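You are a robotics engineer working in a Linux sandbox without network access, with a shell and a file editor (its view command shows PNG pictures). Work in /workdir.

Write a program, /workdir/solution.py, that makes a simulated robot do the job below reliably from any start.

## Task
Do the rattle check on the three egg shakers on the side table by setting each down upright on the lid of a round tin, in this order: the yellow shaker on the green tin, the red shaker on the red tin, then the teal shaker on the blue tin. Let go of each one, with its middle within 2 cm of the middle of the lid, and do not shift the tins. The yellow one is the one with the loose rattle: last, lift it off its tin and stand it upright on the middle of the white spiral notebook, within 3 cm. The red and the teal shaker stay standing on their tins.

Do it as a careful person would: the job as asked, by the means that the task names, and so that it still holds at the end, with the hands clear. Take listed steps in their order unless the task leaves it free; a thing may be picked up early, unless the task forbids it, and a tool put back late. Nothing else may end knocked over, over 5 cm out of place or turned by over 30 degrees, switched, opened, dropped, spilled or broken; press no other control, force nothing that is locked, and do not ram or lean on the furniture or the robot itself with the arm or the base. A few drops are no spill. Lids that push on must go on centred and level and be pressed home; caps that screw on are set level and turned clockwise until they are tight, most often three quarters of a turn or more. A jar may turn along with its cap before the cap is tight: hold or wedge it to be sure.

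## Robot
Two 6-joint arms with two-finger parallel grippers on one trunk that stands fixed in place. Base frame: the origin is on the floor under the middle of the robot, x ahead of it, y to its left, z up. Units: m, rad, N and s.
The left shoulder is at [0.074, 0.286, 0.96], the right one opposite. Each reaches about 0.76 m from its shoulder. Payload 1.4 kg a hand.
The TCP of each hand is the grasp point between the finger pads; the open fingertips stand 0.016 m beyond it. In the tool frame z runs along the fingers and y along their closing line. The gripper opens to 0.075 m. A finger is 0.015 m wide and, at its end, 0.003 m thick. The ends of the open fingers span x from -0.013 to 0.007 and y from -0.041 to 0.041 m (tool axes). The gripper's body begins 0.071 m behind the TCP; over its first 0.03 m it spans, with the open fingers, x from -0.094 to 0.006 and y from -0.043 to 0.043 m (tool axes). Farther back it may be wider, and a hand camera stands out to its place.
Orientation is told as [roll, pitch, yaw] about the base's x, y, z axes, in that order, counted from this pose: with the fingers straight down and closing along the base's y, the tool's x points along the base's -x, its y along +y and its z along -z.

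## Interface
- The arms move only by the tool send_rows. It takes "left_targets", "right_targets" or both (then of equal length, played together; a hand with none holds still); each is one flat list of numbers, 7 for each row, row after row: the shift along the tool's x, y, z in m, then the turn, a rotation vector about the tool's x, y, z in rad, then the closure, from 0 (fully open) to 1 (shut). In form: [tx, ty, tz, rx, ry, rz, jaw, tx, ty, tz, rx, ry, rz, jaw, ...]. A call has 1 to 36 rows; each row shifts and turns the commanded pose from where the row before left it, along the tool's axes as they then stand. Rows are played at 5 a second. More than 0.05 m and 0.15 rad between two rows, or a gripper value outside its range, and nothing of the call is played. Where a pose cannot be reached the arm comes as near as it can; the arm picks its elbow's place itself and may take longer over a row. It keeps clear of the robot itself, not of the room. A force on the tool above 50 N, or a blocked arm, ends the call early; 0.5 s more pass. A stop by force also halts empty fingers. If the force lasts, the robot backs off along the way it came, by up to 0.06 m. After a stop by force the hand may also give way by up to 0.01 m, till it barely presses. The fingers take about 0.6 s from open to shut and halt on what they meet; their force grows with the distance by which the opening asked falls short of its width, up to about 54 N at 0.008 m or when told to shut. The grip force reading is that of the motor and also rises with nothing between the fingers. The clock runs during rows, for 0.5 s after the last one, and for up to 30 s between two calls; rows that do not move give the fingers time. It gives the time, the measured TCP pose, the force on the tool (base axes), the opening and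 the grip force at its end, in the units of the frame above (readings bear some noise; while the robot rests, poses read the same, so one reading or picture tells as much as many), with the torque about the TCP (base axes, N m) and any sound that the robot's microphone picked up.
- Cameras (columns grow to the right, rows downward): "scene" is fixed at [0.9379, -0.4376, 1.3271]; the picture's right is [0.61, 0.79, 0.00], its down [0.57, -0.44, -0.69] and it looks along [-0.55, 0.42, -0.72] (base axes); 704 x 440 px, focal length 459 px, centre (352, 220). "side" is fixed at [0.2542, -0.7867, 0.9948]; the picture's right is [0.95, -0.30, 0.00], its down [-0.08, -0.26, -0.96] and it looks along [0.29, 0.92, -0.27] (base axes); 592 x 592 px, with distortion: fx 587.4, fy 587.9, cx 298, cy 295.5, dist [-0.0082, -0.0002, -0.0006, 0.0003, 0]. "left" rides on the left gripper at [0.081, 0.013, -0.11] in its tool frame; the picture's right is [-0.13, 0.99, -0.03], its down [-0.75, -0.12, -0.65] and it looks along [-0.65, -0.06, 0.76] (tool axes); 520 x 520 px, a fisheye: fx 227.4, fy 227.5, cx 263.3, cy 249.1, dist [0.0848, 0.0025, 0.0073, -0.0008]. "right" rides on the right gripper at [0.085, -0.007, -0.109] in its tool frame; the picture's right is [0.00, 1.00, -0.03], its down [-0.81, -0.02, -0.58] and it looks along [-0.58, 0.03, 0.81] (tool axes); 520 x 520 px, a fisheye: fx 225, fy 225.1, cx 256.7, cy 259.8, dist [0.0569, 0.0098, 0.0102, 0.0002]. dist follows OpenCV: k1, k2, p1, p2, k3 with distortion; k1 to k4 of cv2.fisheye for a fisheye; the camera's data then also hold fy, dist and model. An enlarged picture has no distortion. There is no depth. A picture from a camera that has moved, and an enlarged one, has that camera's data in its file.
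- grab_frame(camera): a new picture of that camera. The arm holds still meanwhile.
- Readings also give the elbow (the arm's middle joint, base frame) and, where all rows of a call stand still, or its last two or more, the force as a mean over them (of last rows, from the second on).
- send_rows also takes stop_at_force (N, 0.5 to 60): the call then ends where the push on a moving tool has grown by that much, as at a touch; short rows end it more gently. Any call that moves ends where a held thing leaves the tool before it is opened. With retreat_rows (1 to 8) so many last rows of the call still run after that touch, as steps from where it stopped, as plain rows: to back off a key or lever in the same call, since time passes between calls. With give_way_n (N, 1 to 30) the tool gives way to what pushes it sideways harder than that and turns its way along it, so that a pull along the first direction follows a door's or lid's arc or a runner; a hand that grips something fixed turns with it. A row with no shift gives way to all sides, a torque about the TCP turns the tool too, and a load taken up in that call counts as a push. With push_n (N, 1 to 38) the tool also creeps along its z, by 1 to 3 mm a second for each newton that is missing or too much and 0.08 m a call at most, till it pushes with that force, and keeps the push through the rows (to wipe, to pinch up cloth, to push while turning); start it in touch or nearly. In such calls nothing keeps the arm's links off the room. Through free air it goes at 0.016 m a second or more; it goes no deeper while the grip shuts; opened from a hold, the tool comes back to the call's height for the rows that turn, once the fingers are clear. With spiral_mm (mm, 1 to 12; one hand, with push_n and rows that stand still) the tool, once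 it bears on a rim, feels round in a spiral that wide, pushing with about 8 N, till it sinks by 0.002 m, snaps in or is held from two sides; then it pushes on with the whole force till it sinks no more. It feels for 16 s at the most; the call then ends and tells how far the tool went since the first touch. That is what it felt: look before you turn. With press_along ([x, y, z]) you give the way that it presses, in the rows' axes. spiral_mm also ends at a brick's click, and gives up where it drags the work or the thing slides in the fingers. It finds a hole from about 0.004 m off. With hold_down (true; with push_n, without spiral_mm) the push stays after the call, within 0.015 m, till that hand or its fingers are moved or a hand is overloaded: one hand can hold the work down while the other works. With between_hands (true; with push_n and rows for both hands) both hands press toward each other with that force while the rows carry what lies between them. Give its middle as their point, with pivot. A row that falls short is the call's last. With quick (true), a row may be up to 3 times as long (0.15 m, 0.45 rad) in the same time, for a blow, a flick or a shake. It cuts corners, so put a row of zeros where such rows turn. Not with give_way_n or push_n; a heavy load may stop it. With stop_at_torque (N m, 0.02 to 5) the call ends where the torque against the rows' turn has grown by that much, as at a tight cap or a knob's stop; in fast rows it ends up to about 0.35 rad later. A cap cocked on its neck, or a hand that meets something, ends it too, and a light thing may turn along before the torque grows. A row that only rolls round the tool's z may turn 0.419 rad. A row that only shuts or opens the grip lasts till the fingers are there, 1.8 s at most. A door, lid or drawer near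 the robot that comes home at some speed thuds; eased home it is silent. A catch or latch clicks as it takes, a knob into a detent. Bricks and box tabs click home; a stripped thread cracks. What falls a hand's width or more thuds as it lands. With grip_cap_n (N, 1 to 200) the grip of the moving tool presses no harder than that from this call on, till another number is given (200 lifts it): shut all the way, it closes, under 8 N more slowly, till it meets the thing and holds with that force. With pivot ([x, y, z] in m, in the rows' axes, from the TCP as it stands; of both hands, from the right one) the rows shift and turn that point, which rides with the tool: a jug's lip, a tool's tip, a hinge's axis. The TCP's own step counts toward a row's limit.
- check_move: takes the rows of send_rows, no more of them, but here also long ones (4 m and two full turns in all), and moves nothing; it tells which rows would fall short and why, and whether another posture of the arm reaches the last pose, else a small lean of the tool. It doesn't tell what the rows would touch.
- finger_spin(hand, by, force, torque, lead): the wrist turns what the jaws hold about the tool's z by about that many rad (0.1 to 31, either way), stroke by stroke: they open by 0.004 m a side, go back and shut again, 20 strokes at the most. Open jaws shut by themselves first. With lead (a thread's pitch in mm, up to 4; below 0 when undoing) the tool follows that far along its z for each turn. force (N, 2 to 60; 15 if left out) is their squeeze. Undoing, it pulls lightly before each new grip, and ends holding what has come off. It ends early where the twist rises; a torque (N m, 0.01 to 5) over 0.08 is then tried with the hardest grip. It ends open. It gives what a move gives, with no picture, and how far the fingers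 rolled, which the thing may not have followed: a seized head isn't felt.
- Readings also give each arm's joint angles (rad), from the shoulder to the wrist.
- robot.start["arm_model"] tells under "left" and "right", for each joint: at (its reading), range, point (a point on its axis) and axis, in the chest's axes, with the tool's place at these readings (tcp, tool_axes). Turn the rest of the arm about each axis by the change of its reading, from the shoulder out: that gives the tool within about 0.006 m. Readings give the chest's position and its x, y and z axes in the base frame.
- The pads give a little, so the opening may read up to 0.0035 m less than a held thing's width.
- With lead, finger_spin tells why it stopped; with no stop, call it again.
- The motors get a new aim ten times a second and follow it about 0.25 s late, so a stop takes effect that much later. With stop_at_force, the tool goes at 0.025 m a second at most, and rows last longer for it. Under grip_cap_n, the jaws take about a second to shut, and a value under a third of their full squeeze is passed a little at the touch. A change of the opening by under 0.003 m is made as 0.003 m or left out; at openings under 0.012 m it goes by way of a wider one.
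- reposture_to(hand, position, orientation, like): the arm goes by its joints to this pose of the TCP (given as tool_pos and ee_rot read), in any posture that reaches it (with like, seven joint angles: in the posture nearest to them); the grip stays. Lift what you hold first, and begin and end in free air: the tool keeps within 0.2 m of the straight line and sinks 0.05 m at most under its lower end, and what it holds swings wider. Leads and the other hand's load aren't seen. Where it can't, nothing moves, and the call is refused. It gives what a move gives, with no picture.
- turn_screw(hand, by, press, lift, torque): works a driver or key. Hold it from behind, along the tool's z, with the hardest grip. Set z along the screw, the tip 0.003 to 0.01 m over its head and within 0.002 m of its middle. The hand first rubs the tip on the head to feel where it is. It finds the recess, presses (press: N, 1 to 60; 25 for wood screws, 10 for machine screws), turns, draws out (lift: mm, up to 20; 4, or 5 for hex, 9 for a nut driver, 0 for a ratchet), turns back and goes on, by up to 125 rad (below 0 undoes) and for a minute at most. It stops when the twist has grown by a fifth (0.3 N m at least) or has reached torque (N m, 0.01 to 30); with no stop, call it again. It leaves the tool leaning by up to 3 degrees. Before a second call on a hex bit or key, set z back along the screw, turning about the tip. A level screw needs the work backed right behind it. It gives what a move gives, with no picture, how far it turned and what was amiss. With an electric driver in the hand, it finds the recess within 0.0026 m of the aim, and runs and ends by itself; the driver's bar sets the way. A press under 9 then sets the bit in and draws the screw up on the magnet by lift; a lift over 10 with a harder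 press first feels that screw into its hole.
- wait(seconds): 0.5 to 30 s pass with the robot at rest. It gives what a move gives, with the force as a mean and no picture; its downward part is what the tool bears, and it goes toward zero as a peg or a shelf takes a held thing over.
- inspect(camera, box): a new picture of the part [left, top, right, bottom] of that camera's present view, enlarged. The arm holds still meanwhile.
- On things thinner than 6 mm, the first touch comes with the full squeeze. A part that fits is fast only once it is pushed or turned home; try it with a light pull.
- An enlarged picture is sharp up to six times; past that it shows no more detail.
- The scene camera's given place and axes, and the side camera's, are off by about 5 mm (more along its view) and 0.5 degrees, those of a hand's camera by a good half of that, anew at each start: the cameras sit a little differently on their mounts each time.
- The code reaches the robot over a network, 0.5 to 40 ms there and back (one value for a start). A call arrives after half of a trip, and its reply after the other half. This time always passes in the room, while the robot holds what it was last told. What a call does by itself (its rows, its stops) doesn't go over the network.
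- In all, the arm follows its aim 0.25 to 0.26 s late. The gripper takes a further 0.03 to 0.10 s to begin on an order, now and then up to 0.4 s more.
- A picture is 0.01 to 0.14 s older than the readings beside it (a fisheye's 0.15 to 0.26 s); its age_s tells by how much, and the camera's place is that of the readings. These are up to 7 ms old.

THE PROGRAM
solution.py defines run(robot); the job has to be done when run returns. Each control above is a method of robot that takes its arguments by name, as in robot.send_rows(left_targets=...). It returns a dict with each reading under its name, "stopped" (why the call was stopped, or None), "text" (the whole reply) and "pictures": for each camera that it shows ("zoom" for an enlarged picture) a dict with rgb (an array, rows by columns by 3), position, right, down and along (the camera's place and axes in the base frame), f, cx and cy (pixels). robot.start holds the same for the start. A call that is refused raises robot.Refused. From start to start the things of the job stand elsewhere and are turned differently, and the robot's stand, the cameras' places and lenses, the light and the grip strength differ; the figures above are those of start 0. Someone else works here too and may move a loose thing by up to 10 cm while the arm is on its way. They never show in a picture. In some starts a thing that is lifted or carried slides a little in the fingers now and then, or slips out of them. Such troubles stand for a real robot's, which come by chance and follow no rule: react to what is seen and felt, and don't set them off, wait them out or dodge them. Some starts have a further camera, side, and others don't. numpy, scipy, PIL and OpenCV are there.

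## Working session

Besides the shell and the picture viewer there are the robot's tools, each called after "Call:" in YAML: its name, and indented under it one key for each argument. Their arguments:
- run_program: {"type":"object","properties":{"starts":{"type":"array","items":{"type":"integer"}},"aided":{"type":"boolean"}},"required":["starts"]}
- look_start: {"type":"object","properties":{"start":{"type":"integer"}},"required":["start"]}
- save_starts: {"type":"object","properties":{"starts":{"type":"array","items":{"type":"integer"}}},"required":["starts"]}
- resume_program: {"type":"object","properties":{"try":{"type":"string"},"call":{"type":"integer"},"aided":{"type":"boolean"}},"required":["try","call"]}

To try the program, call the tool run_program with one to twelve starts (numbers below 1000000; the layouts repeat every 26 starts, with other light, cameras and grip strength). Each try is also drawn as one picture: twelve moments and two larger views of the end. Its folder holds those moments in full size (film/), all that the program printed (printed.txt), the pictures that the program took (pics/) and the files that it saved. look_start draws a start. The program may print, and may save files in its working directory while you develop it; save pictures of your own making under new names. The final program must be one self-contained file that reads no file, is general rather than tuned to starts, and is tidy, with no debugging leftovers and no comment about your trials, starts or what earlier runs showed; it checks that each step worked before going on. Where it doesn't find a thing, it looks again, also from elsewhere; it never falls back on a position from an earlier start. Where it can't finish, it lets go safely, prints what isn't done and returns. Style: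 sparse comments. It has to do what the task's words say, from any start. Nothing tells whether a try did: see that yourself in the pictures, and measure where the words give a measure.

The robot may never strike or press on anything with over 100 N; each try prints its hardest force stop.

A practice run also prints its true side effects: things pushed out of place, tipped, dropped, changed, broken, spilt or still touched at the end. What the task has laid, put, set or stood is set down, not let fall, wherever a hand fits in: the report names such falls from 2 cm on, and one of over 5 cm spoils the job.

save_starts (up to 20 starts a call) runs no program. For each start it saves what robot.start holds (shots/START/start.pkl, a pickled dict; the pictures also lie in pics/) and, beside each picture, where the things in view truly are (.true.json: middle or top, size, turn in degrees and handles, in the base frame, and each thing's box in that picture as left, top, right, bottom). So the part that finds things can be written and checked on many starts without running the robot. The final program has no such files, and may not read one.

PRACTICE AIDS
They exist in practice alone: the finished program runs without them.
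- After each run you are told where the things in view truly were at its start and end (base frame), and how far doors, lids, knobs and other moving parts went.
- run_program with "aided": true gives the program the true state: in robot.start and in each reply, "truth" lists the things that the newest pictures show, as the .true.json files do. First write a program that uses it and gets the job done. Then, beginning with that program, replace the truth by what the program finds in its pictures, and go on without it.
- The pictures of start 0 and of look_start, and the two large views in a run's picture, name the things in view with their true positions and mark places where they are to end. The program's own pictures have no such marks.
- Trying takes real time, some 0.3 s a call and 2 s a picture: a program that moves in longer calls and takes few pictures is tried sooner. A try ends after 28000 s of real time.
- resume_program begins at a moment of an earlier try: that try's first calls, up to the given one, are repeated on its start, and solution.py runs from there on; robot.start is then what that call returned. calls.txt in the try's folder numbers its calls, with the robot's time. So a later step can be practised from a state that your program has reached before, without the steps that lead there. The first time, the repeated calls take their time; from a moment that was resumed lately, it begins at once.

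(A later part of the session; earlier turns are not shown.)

View /workdir/tmp/m_028_1.png

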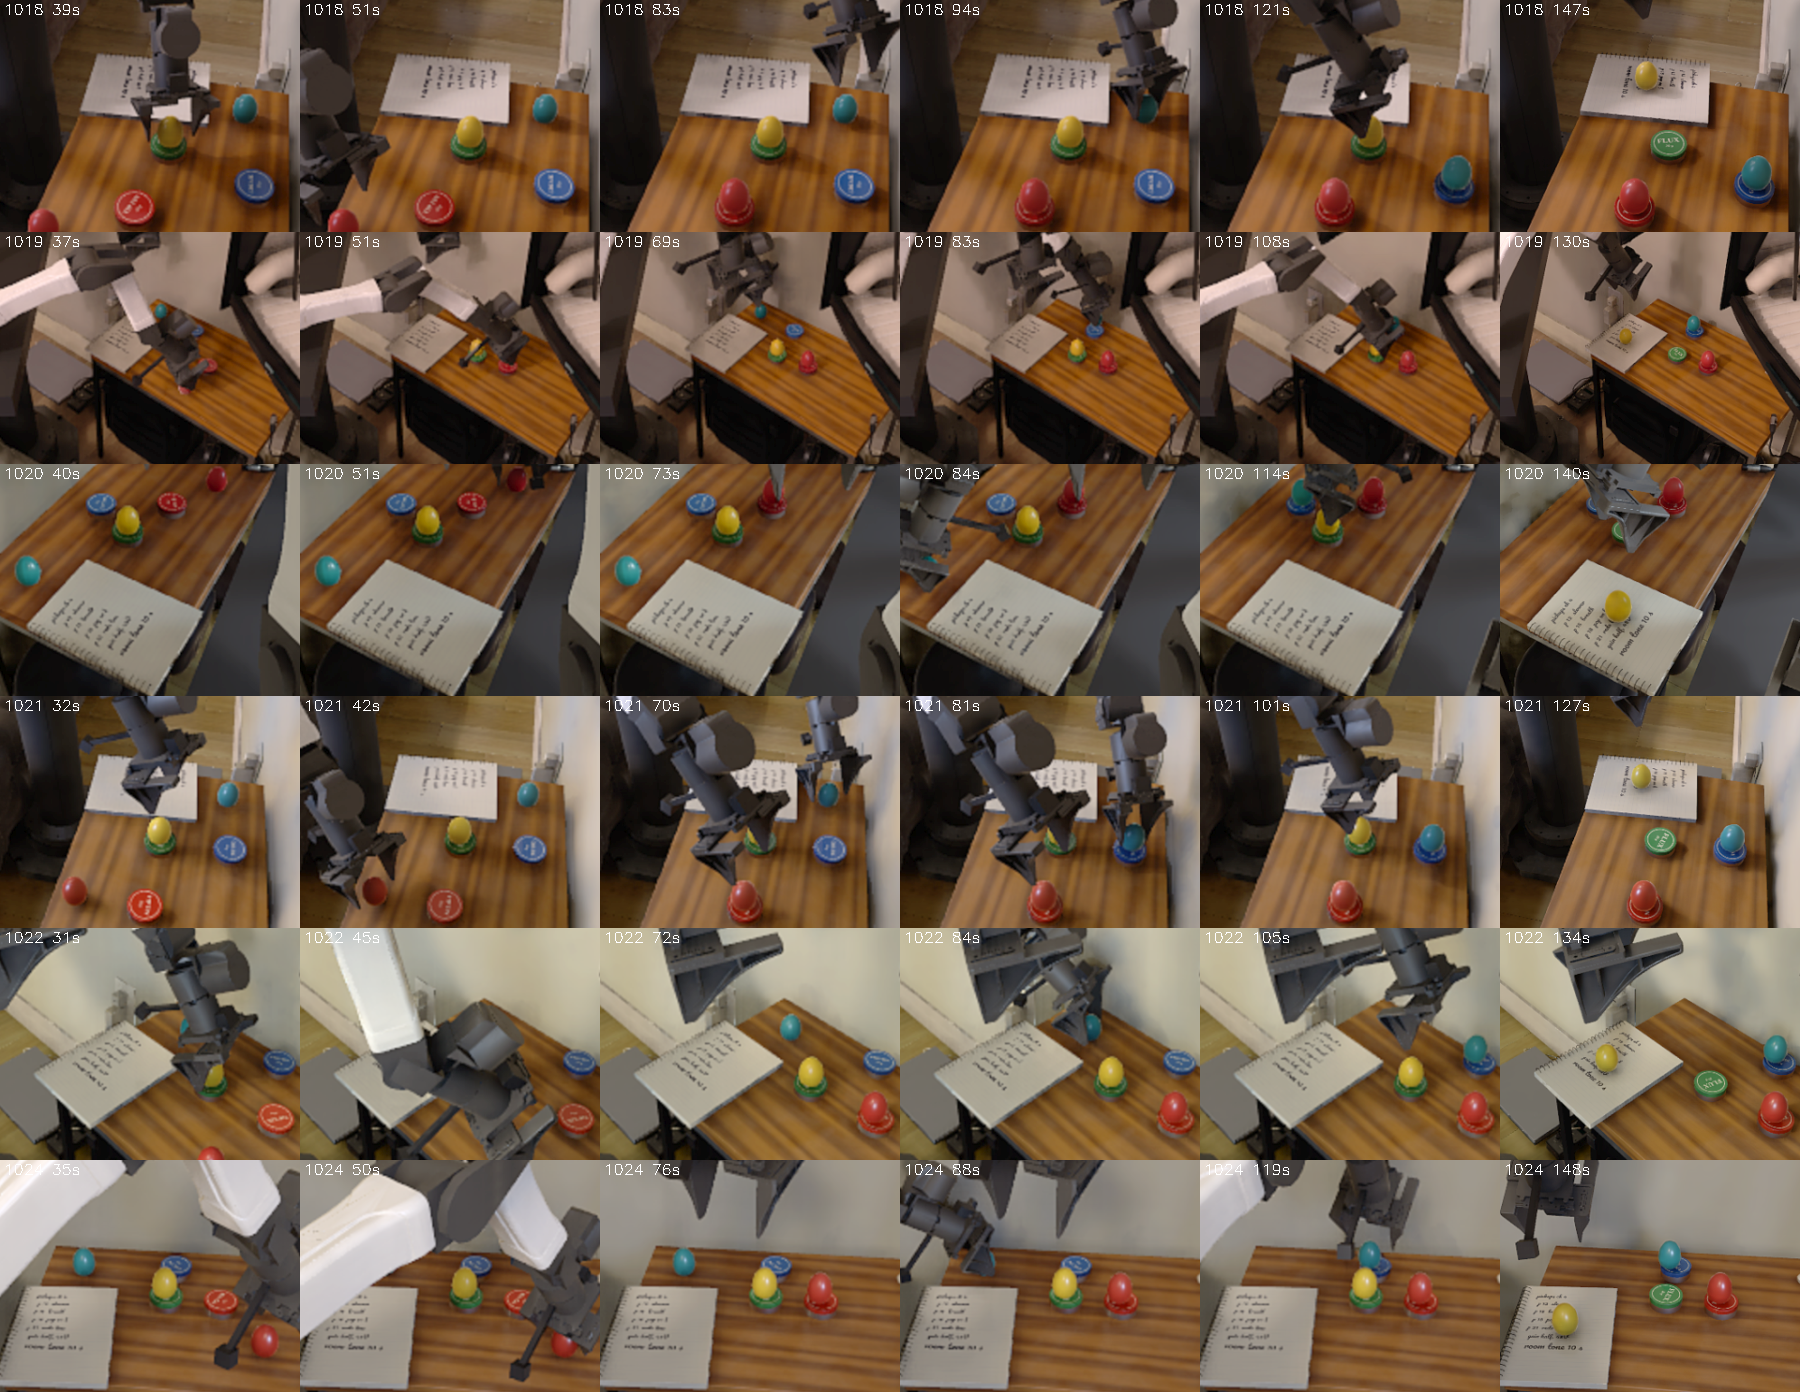

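View /workdir/tmp/m_028_0.png

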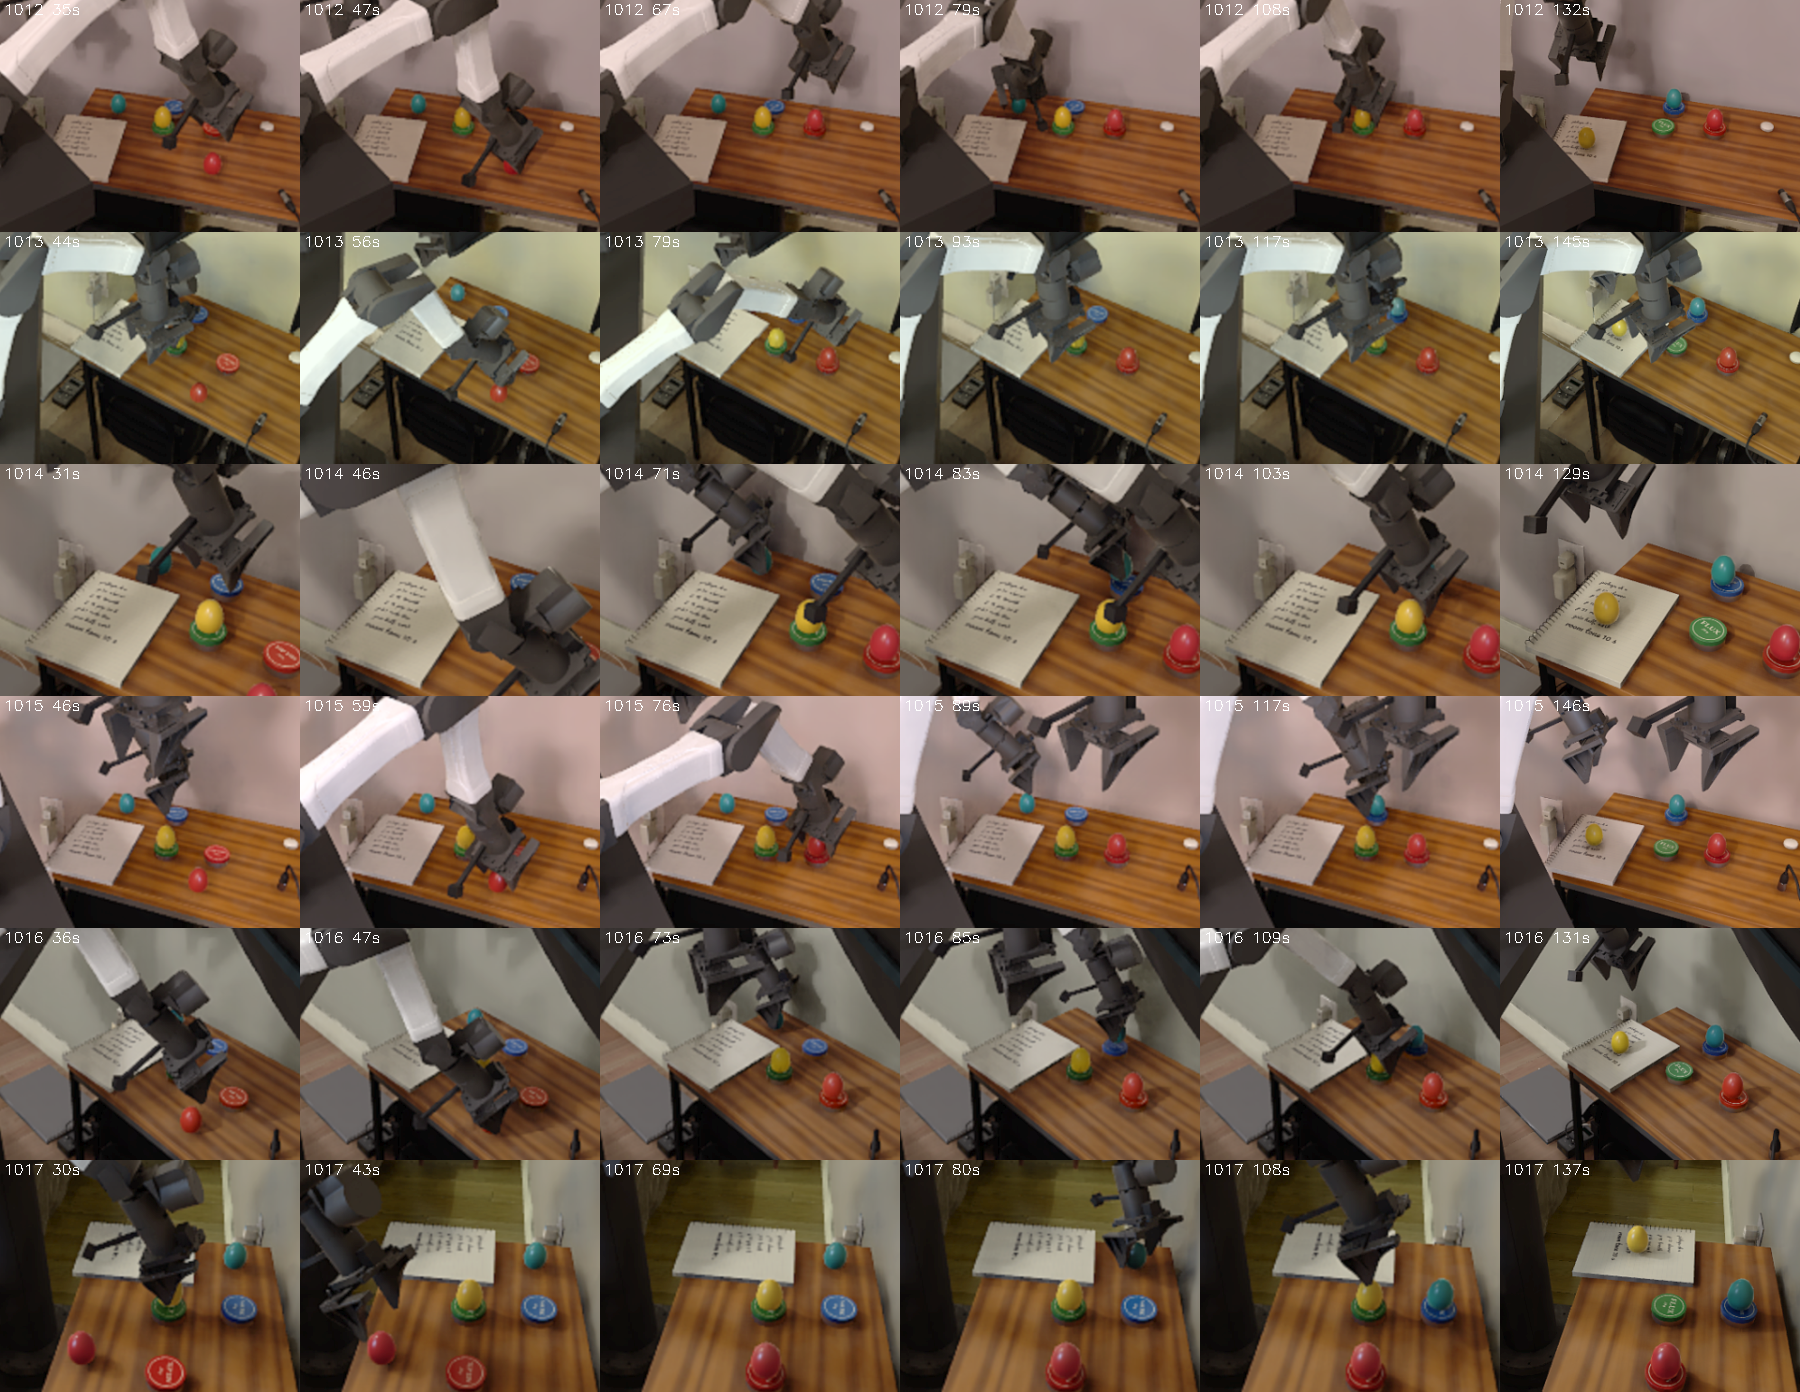

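View /workdir/tmp/m_027_0.png

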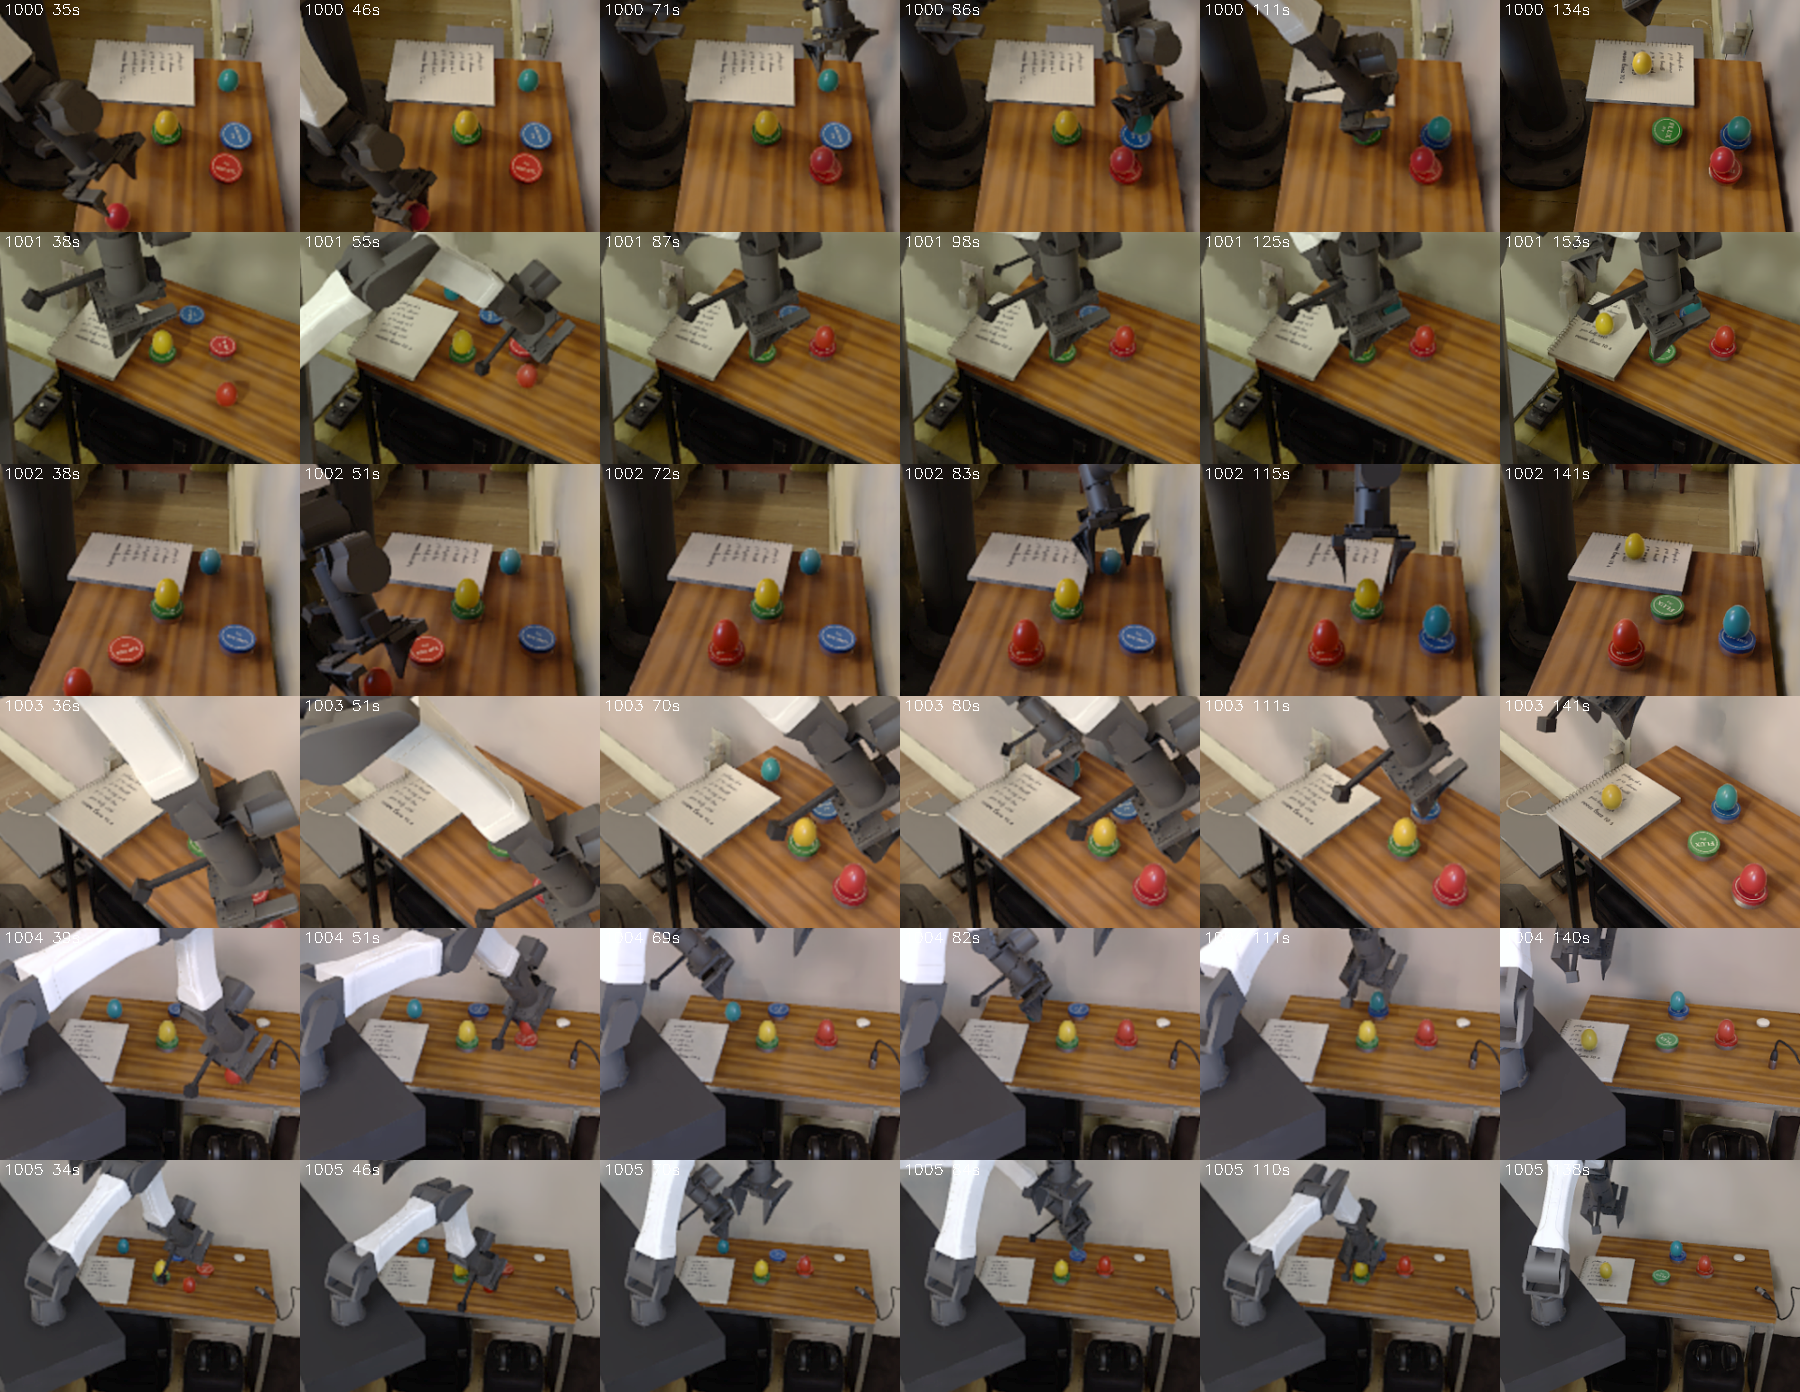

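View /workdir/tmp/m_027_1.png

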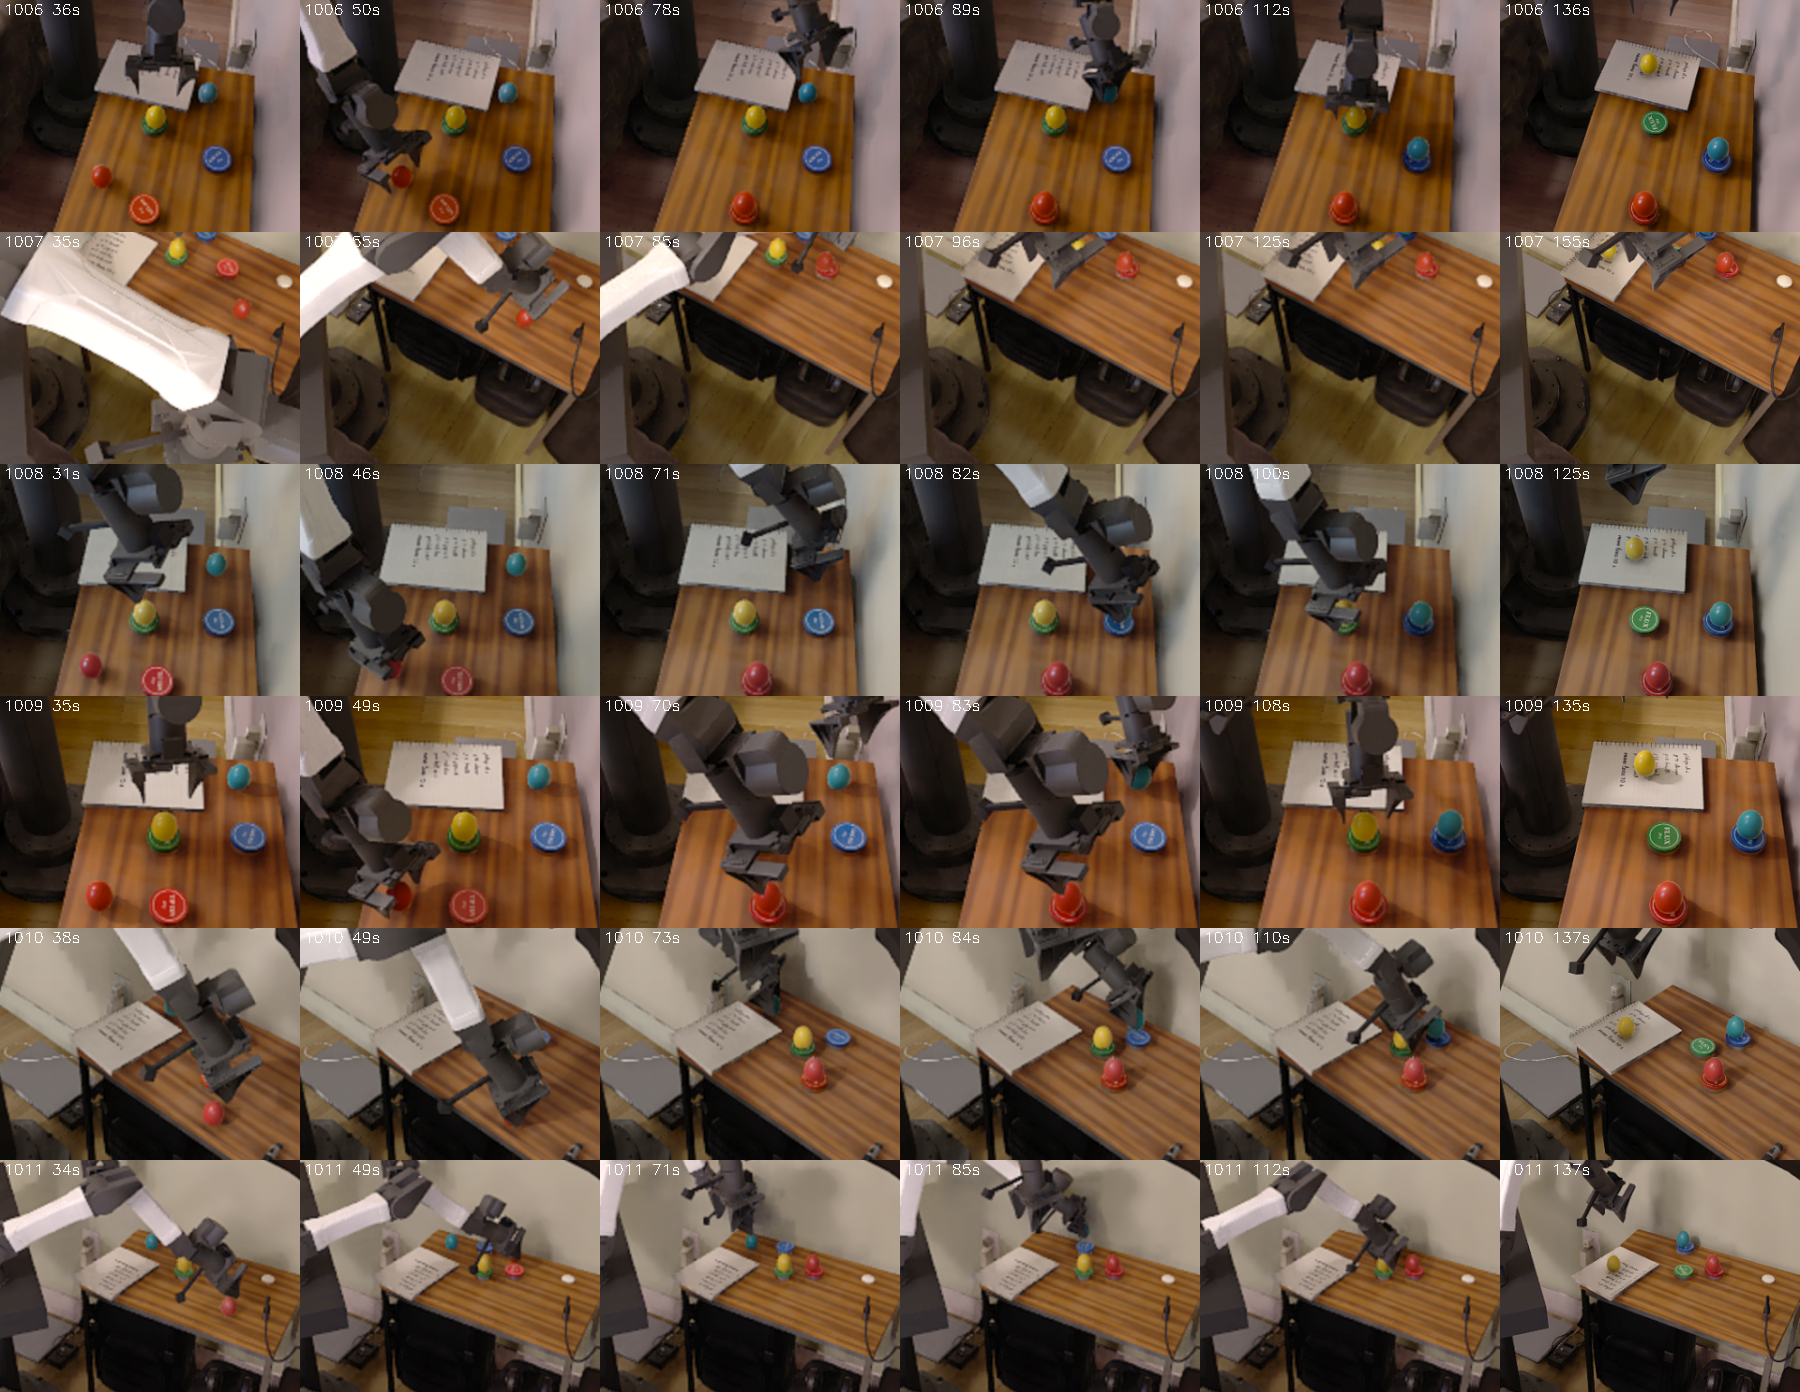

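Call:
run_program:
  starts: [1025,20418,31340,48219,77003,123467,250012,314181,404040,555555,718282,999324]

```text
start 1025: the program ran to its end; ended at 128 s after 110 calls; force stops 0; side effects: none; picture: runs/029_start1025/film.png
truly, at the start (base frame, m): egg shaker middle [0.493, -0.092, 0.642], turned -46.0 degrees; flux tin middle [0.557, 0.008, 0.624], turned -61.0 degrees; egg shaker middle [0.561, -0.165, 0.642], turned -33.0 degrees; tip cleaner tin middle [0.679, -0.098, 0.624], turned -26.0 degrees; egg shaker middle [0.542, 0.202, 0.642], turned -44.0 degrees; fader grease tin middle [0.645, 0.105, 0.624], turned -29.0 degrees; spiral notebook middle [0.397, 0.068, 0.619], turned -42.0 degrees
truly, at the end (base frame, m): egg shaker middle [0.393, 0.073, 0.655], turned -45.0 degrees; flux tin middle [0.557, 0.008, 0.624], turned -61.0 degrees; egg shaker middle [0.677, -0.1, 0.665], turned -29.0 degrees; tip cleaner tin middle [0.679, -0.098, 0.624], turned -26.0 degrees; egg shaker middle [0.643, 0.105, 0.665], turned -48.0 degrees; fader grease tin middle [0.645, 0.105, 0.624], turned -29.0 degrees; spiral notebook middle [0.397, 0.068, 0.619], turned -42.0 degrees; booth microphone plug middle [0.702, -0.229, 0.64], turned -12.0 degrees
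truly, parts that move: booth microphone plug latch turns from 0 (shut) to 11 (open) degrees: -0 at the start, -0 to -0 on the way, -0 at the end

start 20418: the program ran to its end; ended at 146 s after 117 calls; force stops 0; side effects: none; picture: runs/029_start20418/film.png
truly, at the start (base frame, m): egg shaker middle [0.464, -0.104, 0.587], turned -68.0 degrees; flux tin middle [0.564, 0.021, 0.571], turned -150.0 degrees; egg shaker middle [0.559, -0.145, 0.587], turned 169.0 degrees; tip cleaner tin middle [0.665, -0.046, 0.571], turned -160.0 degrees; egg shaker middle [0.53, 0.159, 0.587], turned -118.0 degrees; fader grease tin middle [0.688, 0.085, 0.571], turned -15.0 degrees; spiral notebook middle [0.385, 0.052, 0.566], turned -43.0 degrees; booth microphone plug middle [0.689, -0.222, 0.585], turned -34.0 degrees
truly, at the end (base frame, m): egg shaker middle [0.384, 0.049, 0.599], turned -58.0 degrees; flux tin middle [0.564, 0.021, 0.571], turned -150.0 degrees; egg shaker middle [0.658, -0.048, 0.608], turned 174.0 degrees; tip cleaner tin middle [0.665, -0.046, 0.571], turned -160.0 degrees; egg shaker middle [0.678, 0.087, 0.608], turned -103.0 degrees; fader grease tin middle [0.688, 0.085, 0.571], turned -15.0 degrees; spiral notebook middle [0.385, 0.052, 0.566], turned -43.0 degrees; booth microphone plug middle [0.689, -0.222, 0.585], turned -34.0 degrees
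truly, parts that move: booth microphone plug latch turns from 0 (shut) to 11 (open) degrees: -0 at the start, -0 to -0 on the way, -0 at the end

start 31340: the program ran to its end; ended at 139 s after 119 calls; force stops 0; side effects: none; picture: runs/029_start31340/film.png
truly, at the start (base frame, m): egg shaker middle [0.509, -0.133, 0.622], turned -113.0 degrees; flux tin middle [0.616, -0.065, 0.604], turned -156.0 degrees; egg shaker middle [0.604, -0.308, 0.622], turned -100.0 degrees; tip cleaner tin middle [0.678, -0.144, 0.604], turned 11.0 degrees; egg shaker middle [0.564, 0.111, 0.622], turned -42.0 degrees; fader grease tin middle [0.697, -0.014, 0.604], turned 85.0 degrees; spiral notebook middle [0.427, -0.005, 0.599], turned -44.0 degrees; booth microphone plug latch middle [0.744, -0.435, 0.614], turned to -0.0 degrees (shut 0.0, open 11.0); booth microphone plug middle [0.74, -0.442, 0.603], turned -15.0 degrees
truly, at the end (base frame, m): egg shaker middle [0.425, -0.013, 0.634], turned -94.0 degrees; flux tin middle [0.615, -0.064, 0.604], turned -156.0 degrees; egg shaker middle [0.673, -0.145, 0.644], turned -85.0 degrees; tip cleaner tin middle [0.678, -0.144, 0.604], turned 11.0 degrees; egg shaker middle [0.684, -0.006, 0.644], turned -53.0 degrees; fader grease tin middle [0.697, -0.014, 0.604], turned 85.0 degrees; spiral notebook middle [0.427, -0.005, 0.599], turned -44.0 degrees
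truly, parts that move: booth microphone plug latch turns from 0 (shut) to 11 (open) degrees: -0 at the start, -0 to -0 on the way, -0 at the end

start 48219: the program ran to its end; ended at 131 s after 112 calls; force stops 0; side effects: none; picture: runs/029_start48219/film.png
truly, at the start (base frame, m): egg shaker middle [0.571, -0.168, 0.648], turned 173.0 degrees; flux tin middle [0.65, -0.093, 0.63], turned -174.0 degrees; egg shaker middle [0.675, -0.302, 0.648], turned -13.0 degrees; tip cleaner tin middle [0.724, -0.204, 0.63], turned -85.0 degrees; egg shaker middle [0.597, 0.135, 0.648], turned -44.0 degrees; fader grease tin middle [0.71, 0.014, 0.63], turned 18.0 degrees; spiral notebook middle [0.466, 0.027, 0.625], turned -44.0 degrees; booth microphone plug middle [0.801, -0.321, 0.646], turned -44.0 degrees
truly, at the end (base frame, m): egg shaker middle [0.461, 0.021, 0.661], turned -162.0 degrees; flux tin middle [0.651, -0.093, 0.63], turned -174.0 degrees; egg shaker middle [0.723, -0.205, 0.672], turned -3.0 degrees; tip cleaner tin middle [0.724, -0.204, 0.63], turned -85.0 degrees; egg shaker middle [0.702, 0.017, 0.672], turned -68.0 degrees; fader grease tin middle [0.71, 0.014, 0.63], turned 18.0 degrees; spiral notebook middle [0.466, 0.027, 0.625], turned -44.0 degrees
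truly, parts that move: booth microphone plug latch turns from 0 (shut) to 11 (open) degrees: -0 at the start, -0 to -0 on the way, -0 at the end

start 77003: the program ran to its end; ended at 131 s after 112 calls; force stops 0; side effects: none; picture: runs/029_start77003/film.png
truly, at the start (base frame, m): egg shaker middle [0.49, -0.058, 0.585], turned -29.0 degrees; flux tin middle [0.54, 0.0, 0.569], turned 122.0 degrees; egg shaker middle [0.583, -0.09, 0.585], turned -114.0 degrees; tip cleaner tin middle [0.681, -0.04, 0.569], turned -157.0 degrees; egg shaker middle [0.512, 0.195, 0.585], turned -88.0 degrees; fader grease tin middle [0.65, 0.069, 0.569], turned -68.0 degrees; spiral notebook middle [0.389, 0.088, 0.564], turned -37.0 degrees; phone charger middle [0.335, 0.458, 0.441], turned -39.0 degrees
truly, at the end (base frame, m): egg shaker middle [0.387, 0.083, 0.596], turned -9.0 degrees; flux tin middle [0.54, 0.0, 0.569], turned 122.0 degrees; egg shaker middle [0.672, -0.045, 0.606], turned -109.0 degrees; tip cleaner tin middle [0.681, -0.04, 0.569], turned -157.0 degrees; egg shaker middle [0.651, 0.069, 0.606], turned -93.0 degrees; fader grease tin middle [0.65, 0.069, 0.569], turned -68.0 degrees; spiral notebook middle [0.389, 0.088, 0.564], turned -37.0 degrees
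truly, parts that move: booth microphone plug latch turns from 0 (shut) to 11 (open) degrees: -0 at the start, -0 to -0 on the way, -0 at the end

start 123467: the program ran to its end; ended at 152 s after 133 calls; force stops 0; side effects: none; picture: runs/029_start123467/film.png
truly, at the start (base frame, m): egg shaker middle [0.505, -0.076, 0.638], turned -177.0 degrees; flux tin middle [0.555, 0.1, 0.62], turned 115.0 degrees; egg shaker middle [0.67, -0.111, 0.638], turned -106.0 degrees; tip cleaner tin middle [0.681, 0.03, 0.62], turned -88.0 degrees; egg shaker middle [0.524, 0.235, 0.638], turned 8.0 degrees; fader grease tin middle [0.664, 0.172, 0.62], turned 120.0 degrees; spiral notebook middle [0.374, 0.135, 0.615], turned -43.0 degrees
truly, at the end (base frame, m): egg shaker middle [0.371, 0.139, 0.65], turned -167.0 degrees; flux tin middle [0.555, 0.1, 0.62], turned 115.0 degrees; egg shaker middle [0.669, 0.026, 0.661], turned -97.0 degrees; tip cleaner tin middle [0.681, 0.03, 0.62], turned -88.0 degrees; egg shaker middle [0.662, 0.171, 0.661], turned 48.0 degrees; fader grease tin middle [0.664, 0.172, 0.62], turned 120.0 degrees; spiral notebook middle [0.374, 0.135, 0.615], turned -43.0 degrees; booth microphone plug middle [0.728, -0.199, 0.636], turned -64.0 degrees

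start 250012: the program ran to its end; ended at 136 s after 120 calls; force stops 0; side effects: none; picture: runs/029_start250012/film.png
truly, at the start (base frame, m): egg shaker middle [0.448, -0.115, 0.586], turned -23.0 degrees; flux tin middle [0.581, -0.033, 0.57], turned -56.0 degrees; egg shaker middle [0.575, -0.242, 0.586], turned -48.0 degrees; tip cleaner tin middle [0.593, -0.138, 0.57], turned -108.0 degrees; egg shaker middle [0.523, 0.12, 0.586], turned -115.0 degrees; fader grease tin middle [0.668, -0.002, 0.57], turned -45.0 degrees; spiral notebook middle [0.403, 0.028, 0.565], turned -51.0 degrees; booth microphone plug middle [0.666, -0.343, 0.568], turned -43.0 degrees
truly, at the end (base frame, m): egg shaker middle [0.41, 0.023, 0.598], turned -1.0 degrees; flux tin middle [0.581, -0.033, 0.57], turned -56.0 degrees; egg shaker middle [0.59, -0.139, 0.608], turned -38.0 degrees; tip cleaner tin middle [0.593, -0.138, 0.57], turned -108.0 degrees; egg shaker middle [0.66, 0.001, 0.608], turned -135.0 degrees; fader grease tin middle [0.668, -0.002, 0.57], turned -45.0 degrees; spiral notebook middle [0.403, 0.028, 0.565], turned -51.0 degrees
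truly, parts that move: booth microphone plug latch turns from 0 (shut) to 11 (open) degrees: -0 at the start, -0 to -0 on the way, -0 at the end

start 314181: the program ran to its end; ended at 136 s after 119 calls; force stops 0; side effects: none; picture: runs/029_start314181/film.png
truly, at the start (base frame, m): egg shaker middle [0.574, -0.133, 0.641], turned 39.0 degrees; flux tin middle [0.643, -0.104, 0.623], turned 97.0 degrees; egg shaker middle [0.69, -0.323, 0.641], turned 115.0 degrees; tip cleaner tin middle [0.738, -0.133, 0.623], turned 51.0 degrees; egg shaker middle [0.601, 0.082, 0.641], turned -113.0 degrees; fader grease tin middle [0.705, 0.029, 0.623], turned -127.0 degrees; spiral notebook middle [0.439, -0.023, 0.618], turned 122.0 degrees
truly, at the end (base frame, m): egg shaker middle [0.436, -0.028, 0.653], turned 60.0 degrees; flux tin middle [0.643, -0.104, 0.623], turned 97.0 degrees; egg shaker middle [0.728, -0.137, 0.663], turned 120.0 degrees; tip cleaner tin middle [0.738, -0.133, 0.623], turned 51.0 degrees; egg shaker middle [0.694, 0.033, 0.663], turned -119.0 degrees; fader grease tin middle [0.705, 0.029, 0.623], turned -127.0 degrees; spiral notebook middle [0.439, -0.023, 0.618], turned 122.0 degrees
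truly, parts that move: booth microphone plug latch turns from 0 (shut) to 11 (open) degrees: -0 at the start, -0 to -0 on the way, -0 at the end

start 404040: the program ran to its end; ended at 125 s after 111 calls; force stops 0; side effects: none; picture: runs/029_start404040/film.png
truly, at the start (base frame, m): egg shaker middle [0.517, -0.203, 0.654], turned -44.0 degrees; flux tin middle [0.596, -0.127, 0.636], turned -66.0 degrees; egg shaker middle [0.604, -0.293, 0.654], turned -35.0 degrees; tip cleaner tin middle [0.688, -0.215, 0.636], turned -67.0 degrees; egg shaker middle [0.585, 0.084, 0.654], turned -47.0 degrees; fader grease tin middle [0.684, -0.016, 0.636], turned -35.0 degrees; spiral notebook middle [0.441, -0.042, 0.631], turned -43.0 degrees
truly, at the end (base frame, m): egg shaker middle [0.44, -0.041, 0.667], turned -24.0 degrees; flux tin middle [0.596, -0.127, 0.636], turned -66.0 degrees; egg shaker middle [0.685, -0.215, 0.678], turned -25.0 degrees; tip cleaner tin middle [0.688, -0.215, 0.636], turned -67.0 degrees; egg shaker middle [0.682, -0.015, 0.678], turned -63.0 degrees; fader grease tin middle [0.684, -0.016, 0.636], turned -35.0 degrees; spiral notebook middle [0.441, -0.042, 0.631], turned -43.0 degrees
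truly, parts that move: booth microphone plug latch turns from 0 (shut) to 11 (open) degrees: -0 at the start, -0 to -0 on the way, -0 at the end

start 555555: the program ran to its end; ended at 141 s after 116 calls; force stops 0; side effects: none; picture: runs/029_start555555/film.png
truly, at the start (base frame, m): egg shaker middle [0.446, -0.101, 0.668], turned -38.0 degrees; flux tin middle [0.504, -0.032, 0.65], turned -41.0 degrees; egg shaker middle [0.604, -0.192, 0.668], turned -86.0 degrees; tip cleaner tin middle [0.65, -0.049, 0.65], turned -95.0 degrees; egg shaker middle [0.537, 0.18, 0.668], turned -48.0 degrees; fader grease tin middle [0.612, 0.072, 0.65], turned 74.0 degrees; spiral notebook middle [0.387, 0.074, 0.644], turned -40.0 degrees
truly, at the end (base frame, m): egg shaker middle [0.383, 0.074, 0.681], turned -29.0 degrees; flux tin middle [0.504, -0.032, 0.65], turned -41.0 degrees; egg shaker middle [0.648, -0.05, 0.691], turned -72.0 degrees; tip cleaner tin middle [0.65, -0.049, 0.65], turned -95.0 degrees; egg shaker middle [0.61, 0.072, 0.691], turned -53.0 degrees; fader grease tin middle [0.612, 0.072, 0.65], turned 74.0 degrees; spiral notebook middle [0.387, 0.074, 0.644], turned -40.0 degrees; booth microphone plug middle [0.715, -0.376, 0.648], turned -16.0 degrees
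truly, parts that move: booth microphone plug latch turns from 0 (shut) to 11 (open) degrees: -0 at the start, -0 to -0 on the way, -0 at the end

start 718282: the program ran to its end; ended at 148 s after 124 calls; force stops 0; side effects: none; picture: runs/029_start718282/film.png
truly, at the start (base frame, m): egg shaker middle [0.307, -0.097, 0.637], turned -51.0 degrees; flux tin middle [0.409, -0.107, 0.619], turned 160.0 degrees; egg shaker middle [0.297, -0.334, 0.637], turned 75.0 degrees; tip cleaner tin middle [0.361, -0.226, 0.619], turned 119.0 degrees; egg shaker middle [0.523, 0.071, 0.637], turned 150.0 degrees; fader grease tin middle [0.495, -0.16, 0.619], turned 105.0 degrees; spiral notebook middle [0.339, 0.089, 0.614], turned -96.0 degrees; earbud case middle [0.496, -0.377, 0.615], turned -95.0 degrees; booth microphone cable middle [0.314, -0.619, 0.749]; booth microphone plug latch middle [0.228, -0.46, 0.63], turned to -0.0 degrees (shut 0.0, open 11.0); booth microphone plug middle [0.22, -0.461, 0.617], turned -68.0 degrees
truly, at the end (base frame, m): egg shaker middle [0.341, 0.078, 0.649], turned -23.0 degrees; flux tin middle [0.409, -0.107, 0.619], turned 160.0 degrees; egg shaker middle [0.359, -0.224, 0.66], turned 150.0 degrees; tip cleaner tin middle [0.361, -0.226, 0.619], turned 119.0 degrees; egg shaker middle [0.488, -0.161, 0.66], turned 110.0 degrees; fader grease tin middle [0.495, -0.16, 0.619], turned 105.0 degrees; spiral notebook middle [0.339, 0.089, 0.614], turned -96.0 degrees
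truly, parts that move: booth microphone plug latch turns from 0 (shut) to 11 (open) degrees: -0 at the start, -0 to -0 on the way, -0 at the end

start 999324: the program ran to its end; ended at 135 s after 115 calls; force stops 0; side effects: none; picture: runs/029_start999324/film.png
truly, at the start (base frame, m): egg shaker middle [0.487, -0.036, 0.598], turned 180.0 degrees; flux tin middle [0.565, 0.031, 0.581], turned -163.0 degrees; egg shaker middle [0.654, -0.177, 0.598], turned -179.0 degrees; tip cleaner tin middle [0.621, -0.081, 0.581], turned -99.0 degrees; egg shaker middle [0.501, 0.173, 0.598], turned -141.0 degrees; fader grease tin middle [0.687, 0.086, 0.581], turned -148.0 degrees; spiral notebook middle [0.402, 0.056, 0.576], turned -43.0 degrees
truly, at the end (base frame, m): egg shaker middle [0.401, 0.06, 0.61], turned -180.0 degrees; flux tin middle [0.565, 0.031, 0.581], turned -163.0 degrees; egg shaker middle [0.619, -0.083, 0.619], turned -169.0 degrees; tip cleaner tin middle [0.621, -0.081, 0.581], turned -99.0 degrees; egg shaker middle [0.68, 0.086, 0.619], turned -142.0 degrees; fader grease tin middle [0.687, 0.086, 0.581], turned -148.0 degrees; spiral notebook middle [0.402, 0.056, 0.576], turned -43.0 degrees
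truly, parts that move: booth microphone plug latch turns from 0 (shut) to 11 (open) degrees: -0 at the start, -0 to -0 on the way, -0 at the end
```

```bash
cd /workdir && cat runs/02[789]_*/printed.txt | wc -c; md5sum solution.py runs/029_start999324/solution.py runs/027_start1000/solution.py; python3 - <<'EOF'
import glob,cv2,numpy as np,os
ds=sorted(glob.glob('runs/029_*'))
for half in (0,1):
    rows=[]
    for d in ds[6*half:6*half+6]:
        fs=sorted(glob.glob(d+'/film/*'));H,W=cv2.imread(fs[0]).shape[:2]
        t=[]
        for k in (3,4,6,7,9,11):
            im=cv2.imread(fs[k])[int(.2*H):int(.9*H),int(.25*W):int(.81*W)]
            im=cv2.resize(im,(300,232),interpolation=cv2.INTER_AREA);im=(255*(im/255)**0.7).astype(np.uint8)
            cv2.putText(im,d.split('start')[1]+' '+os.path.basename(fs[k])[3:-4],(3,14),0,0.5,(255,255,255),1);t.append(im)
        rows.append(np.hstack(t))
    cv2.imwrite(f'tmp/m_029_{half}.png',np.vstack(rows))
EOF
```

```text
0
9532e0eb6bcb5ffd4885230995e8638c  solution.py
9532e0eb6bcb5ffd4885230995e8638c  runs/029_start999324/solution.py
9532e0eb6bcb5ffd4885230995e8638c  runs/027_start1000/solution.py
```

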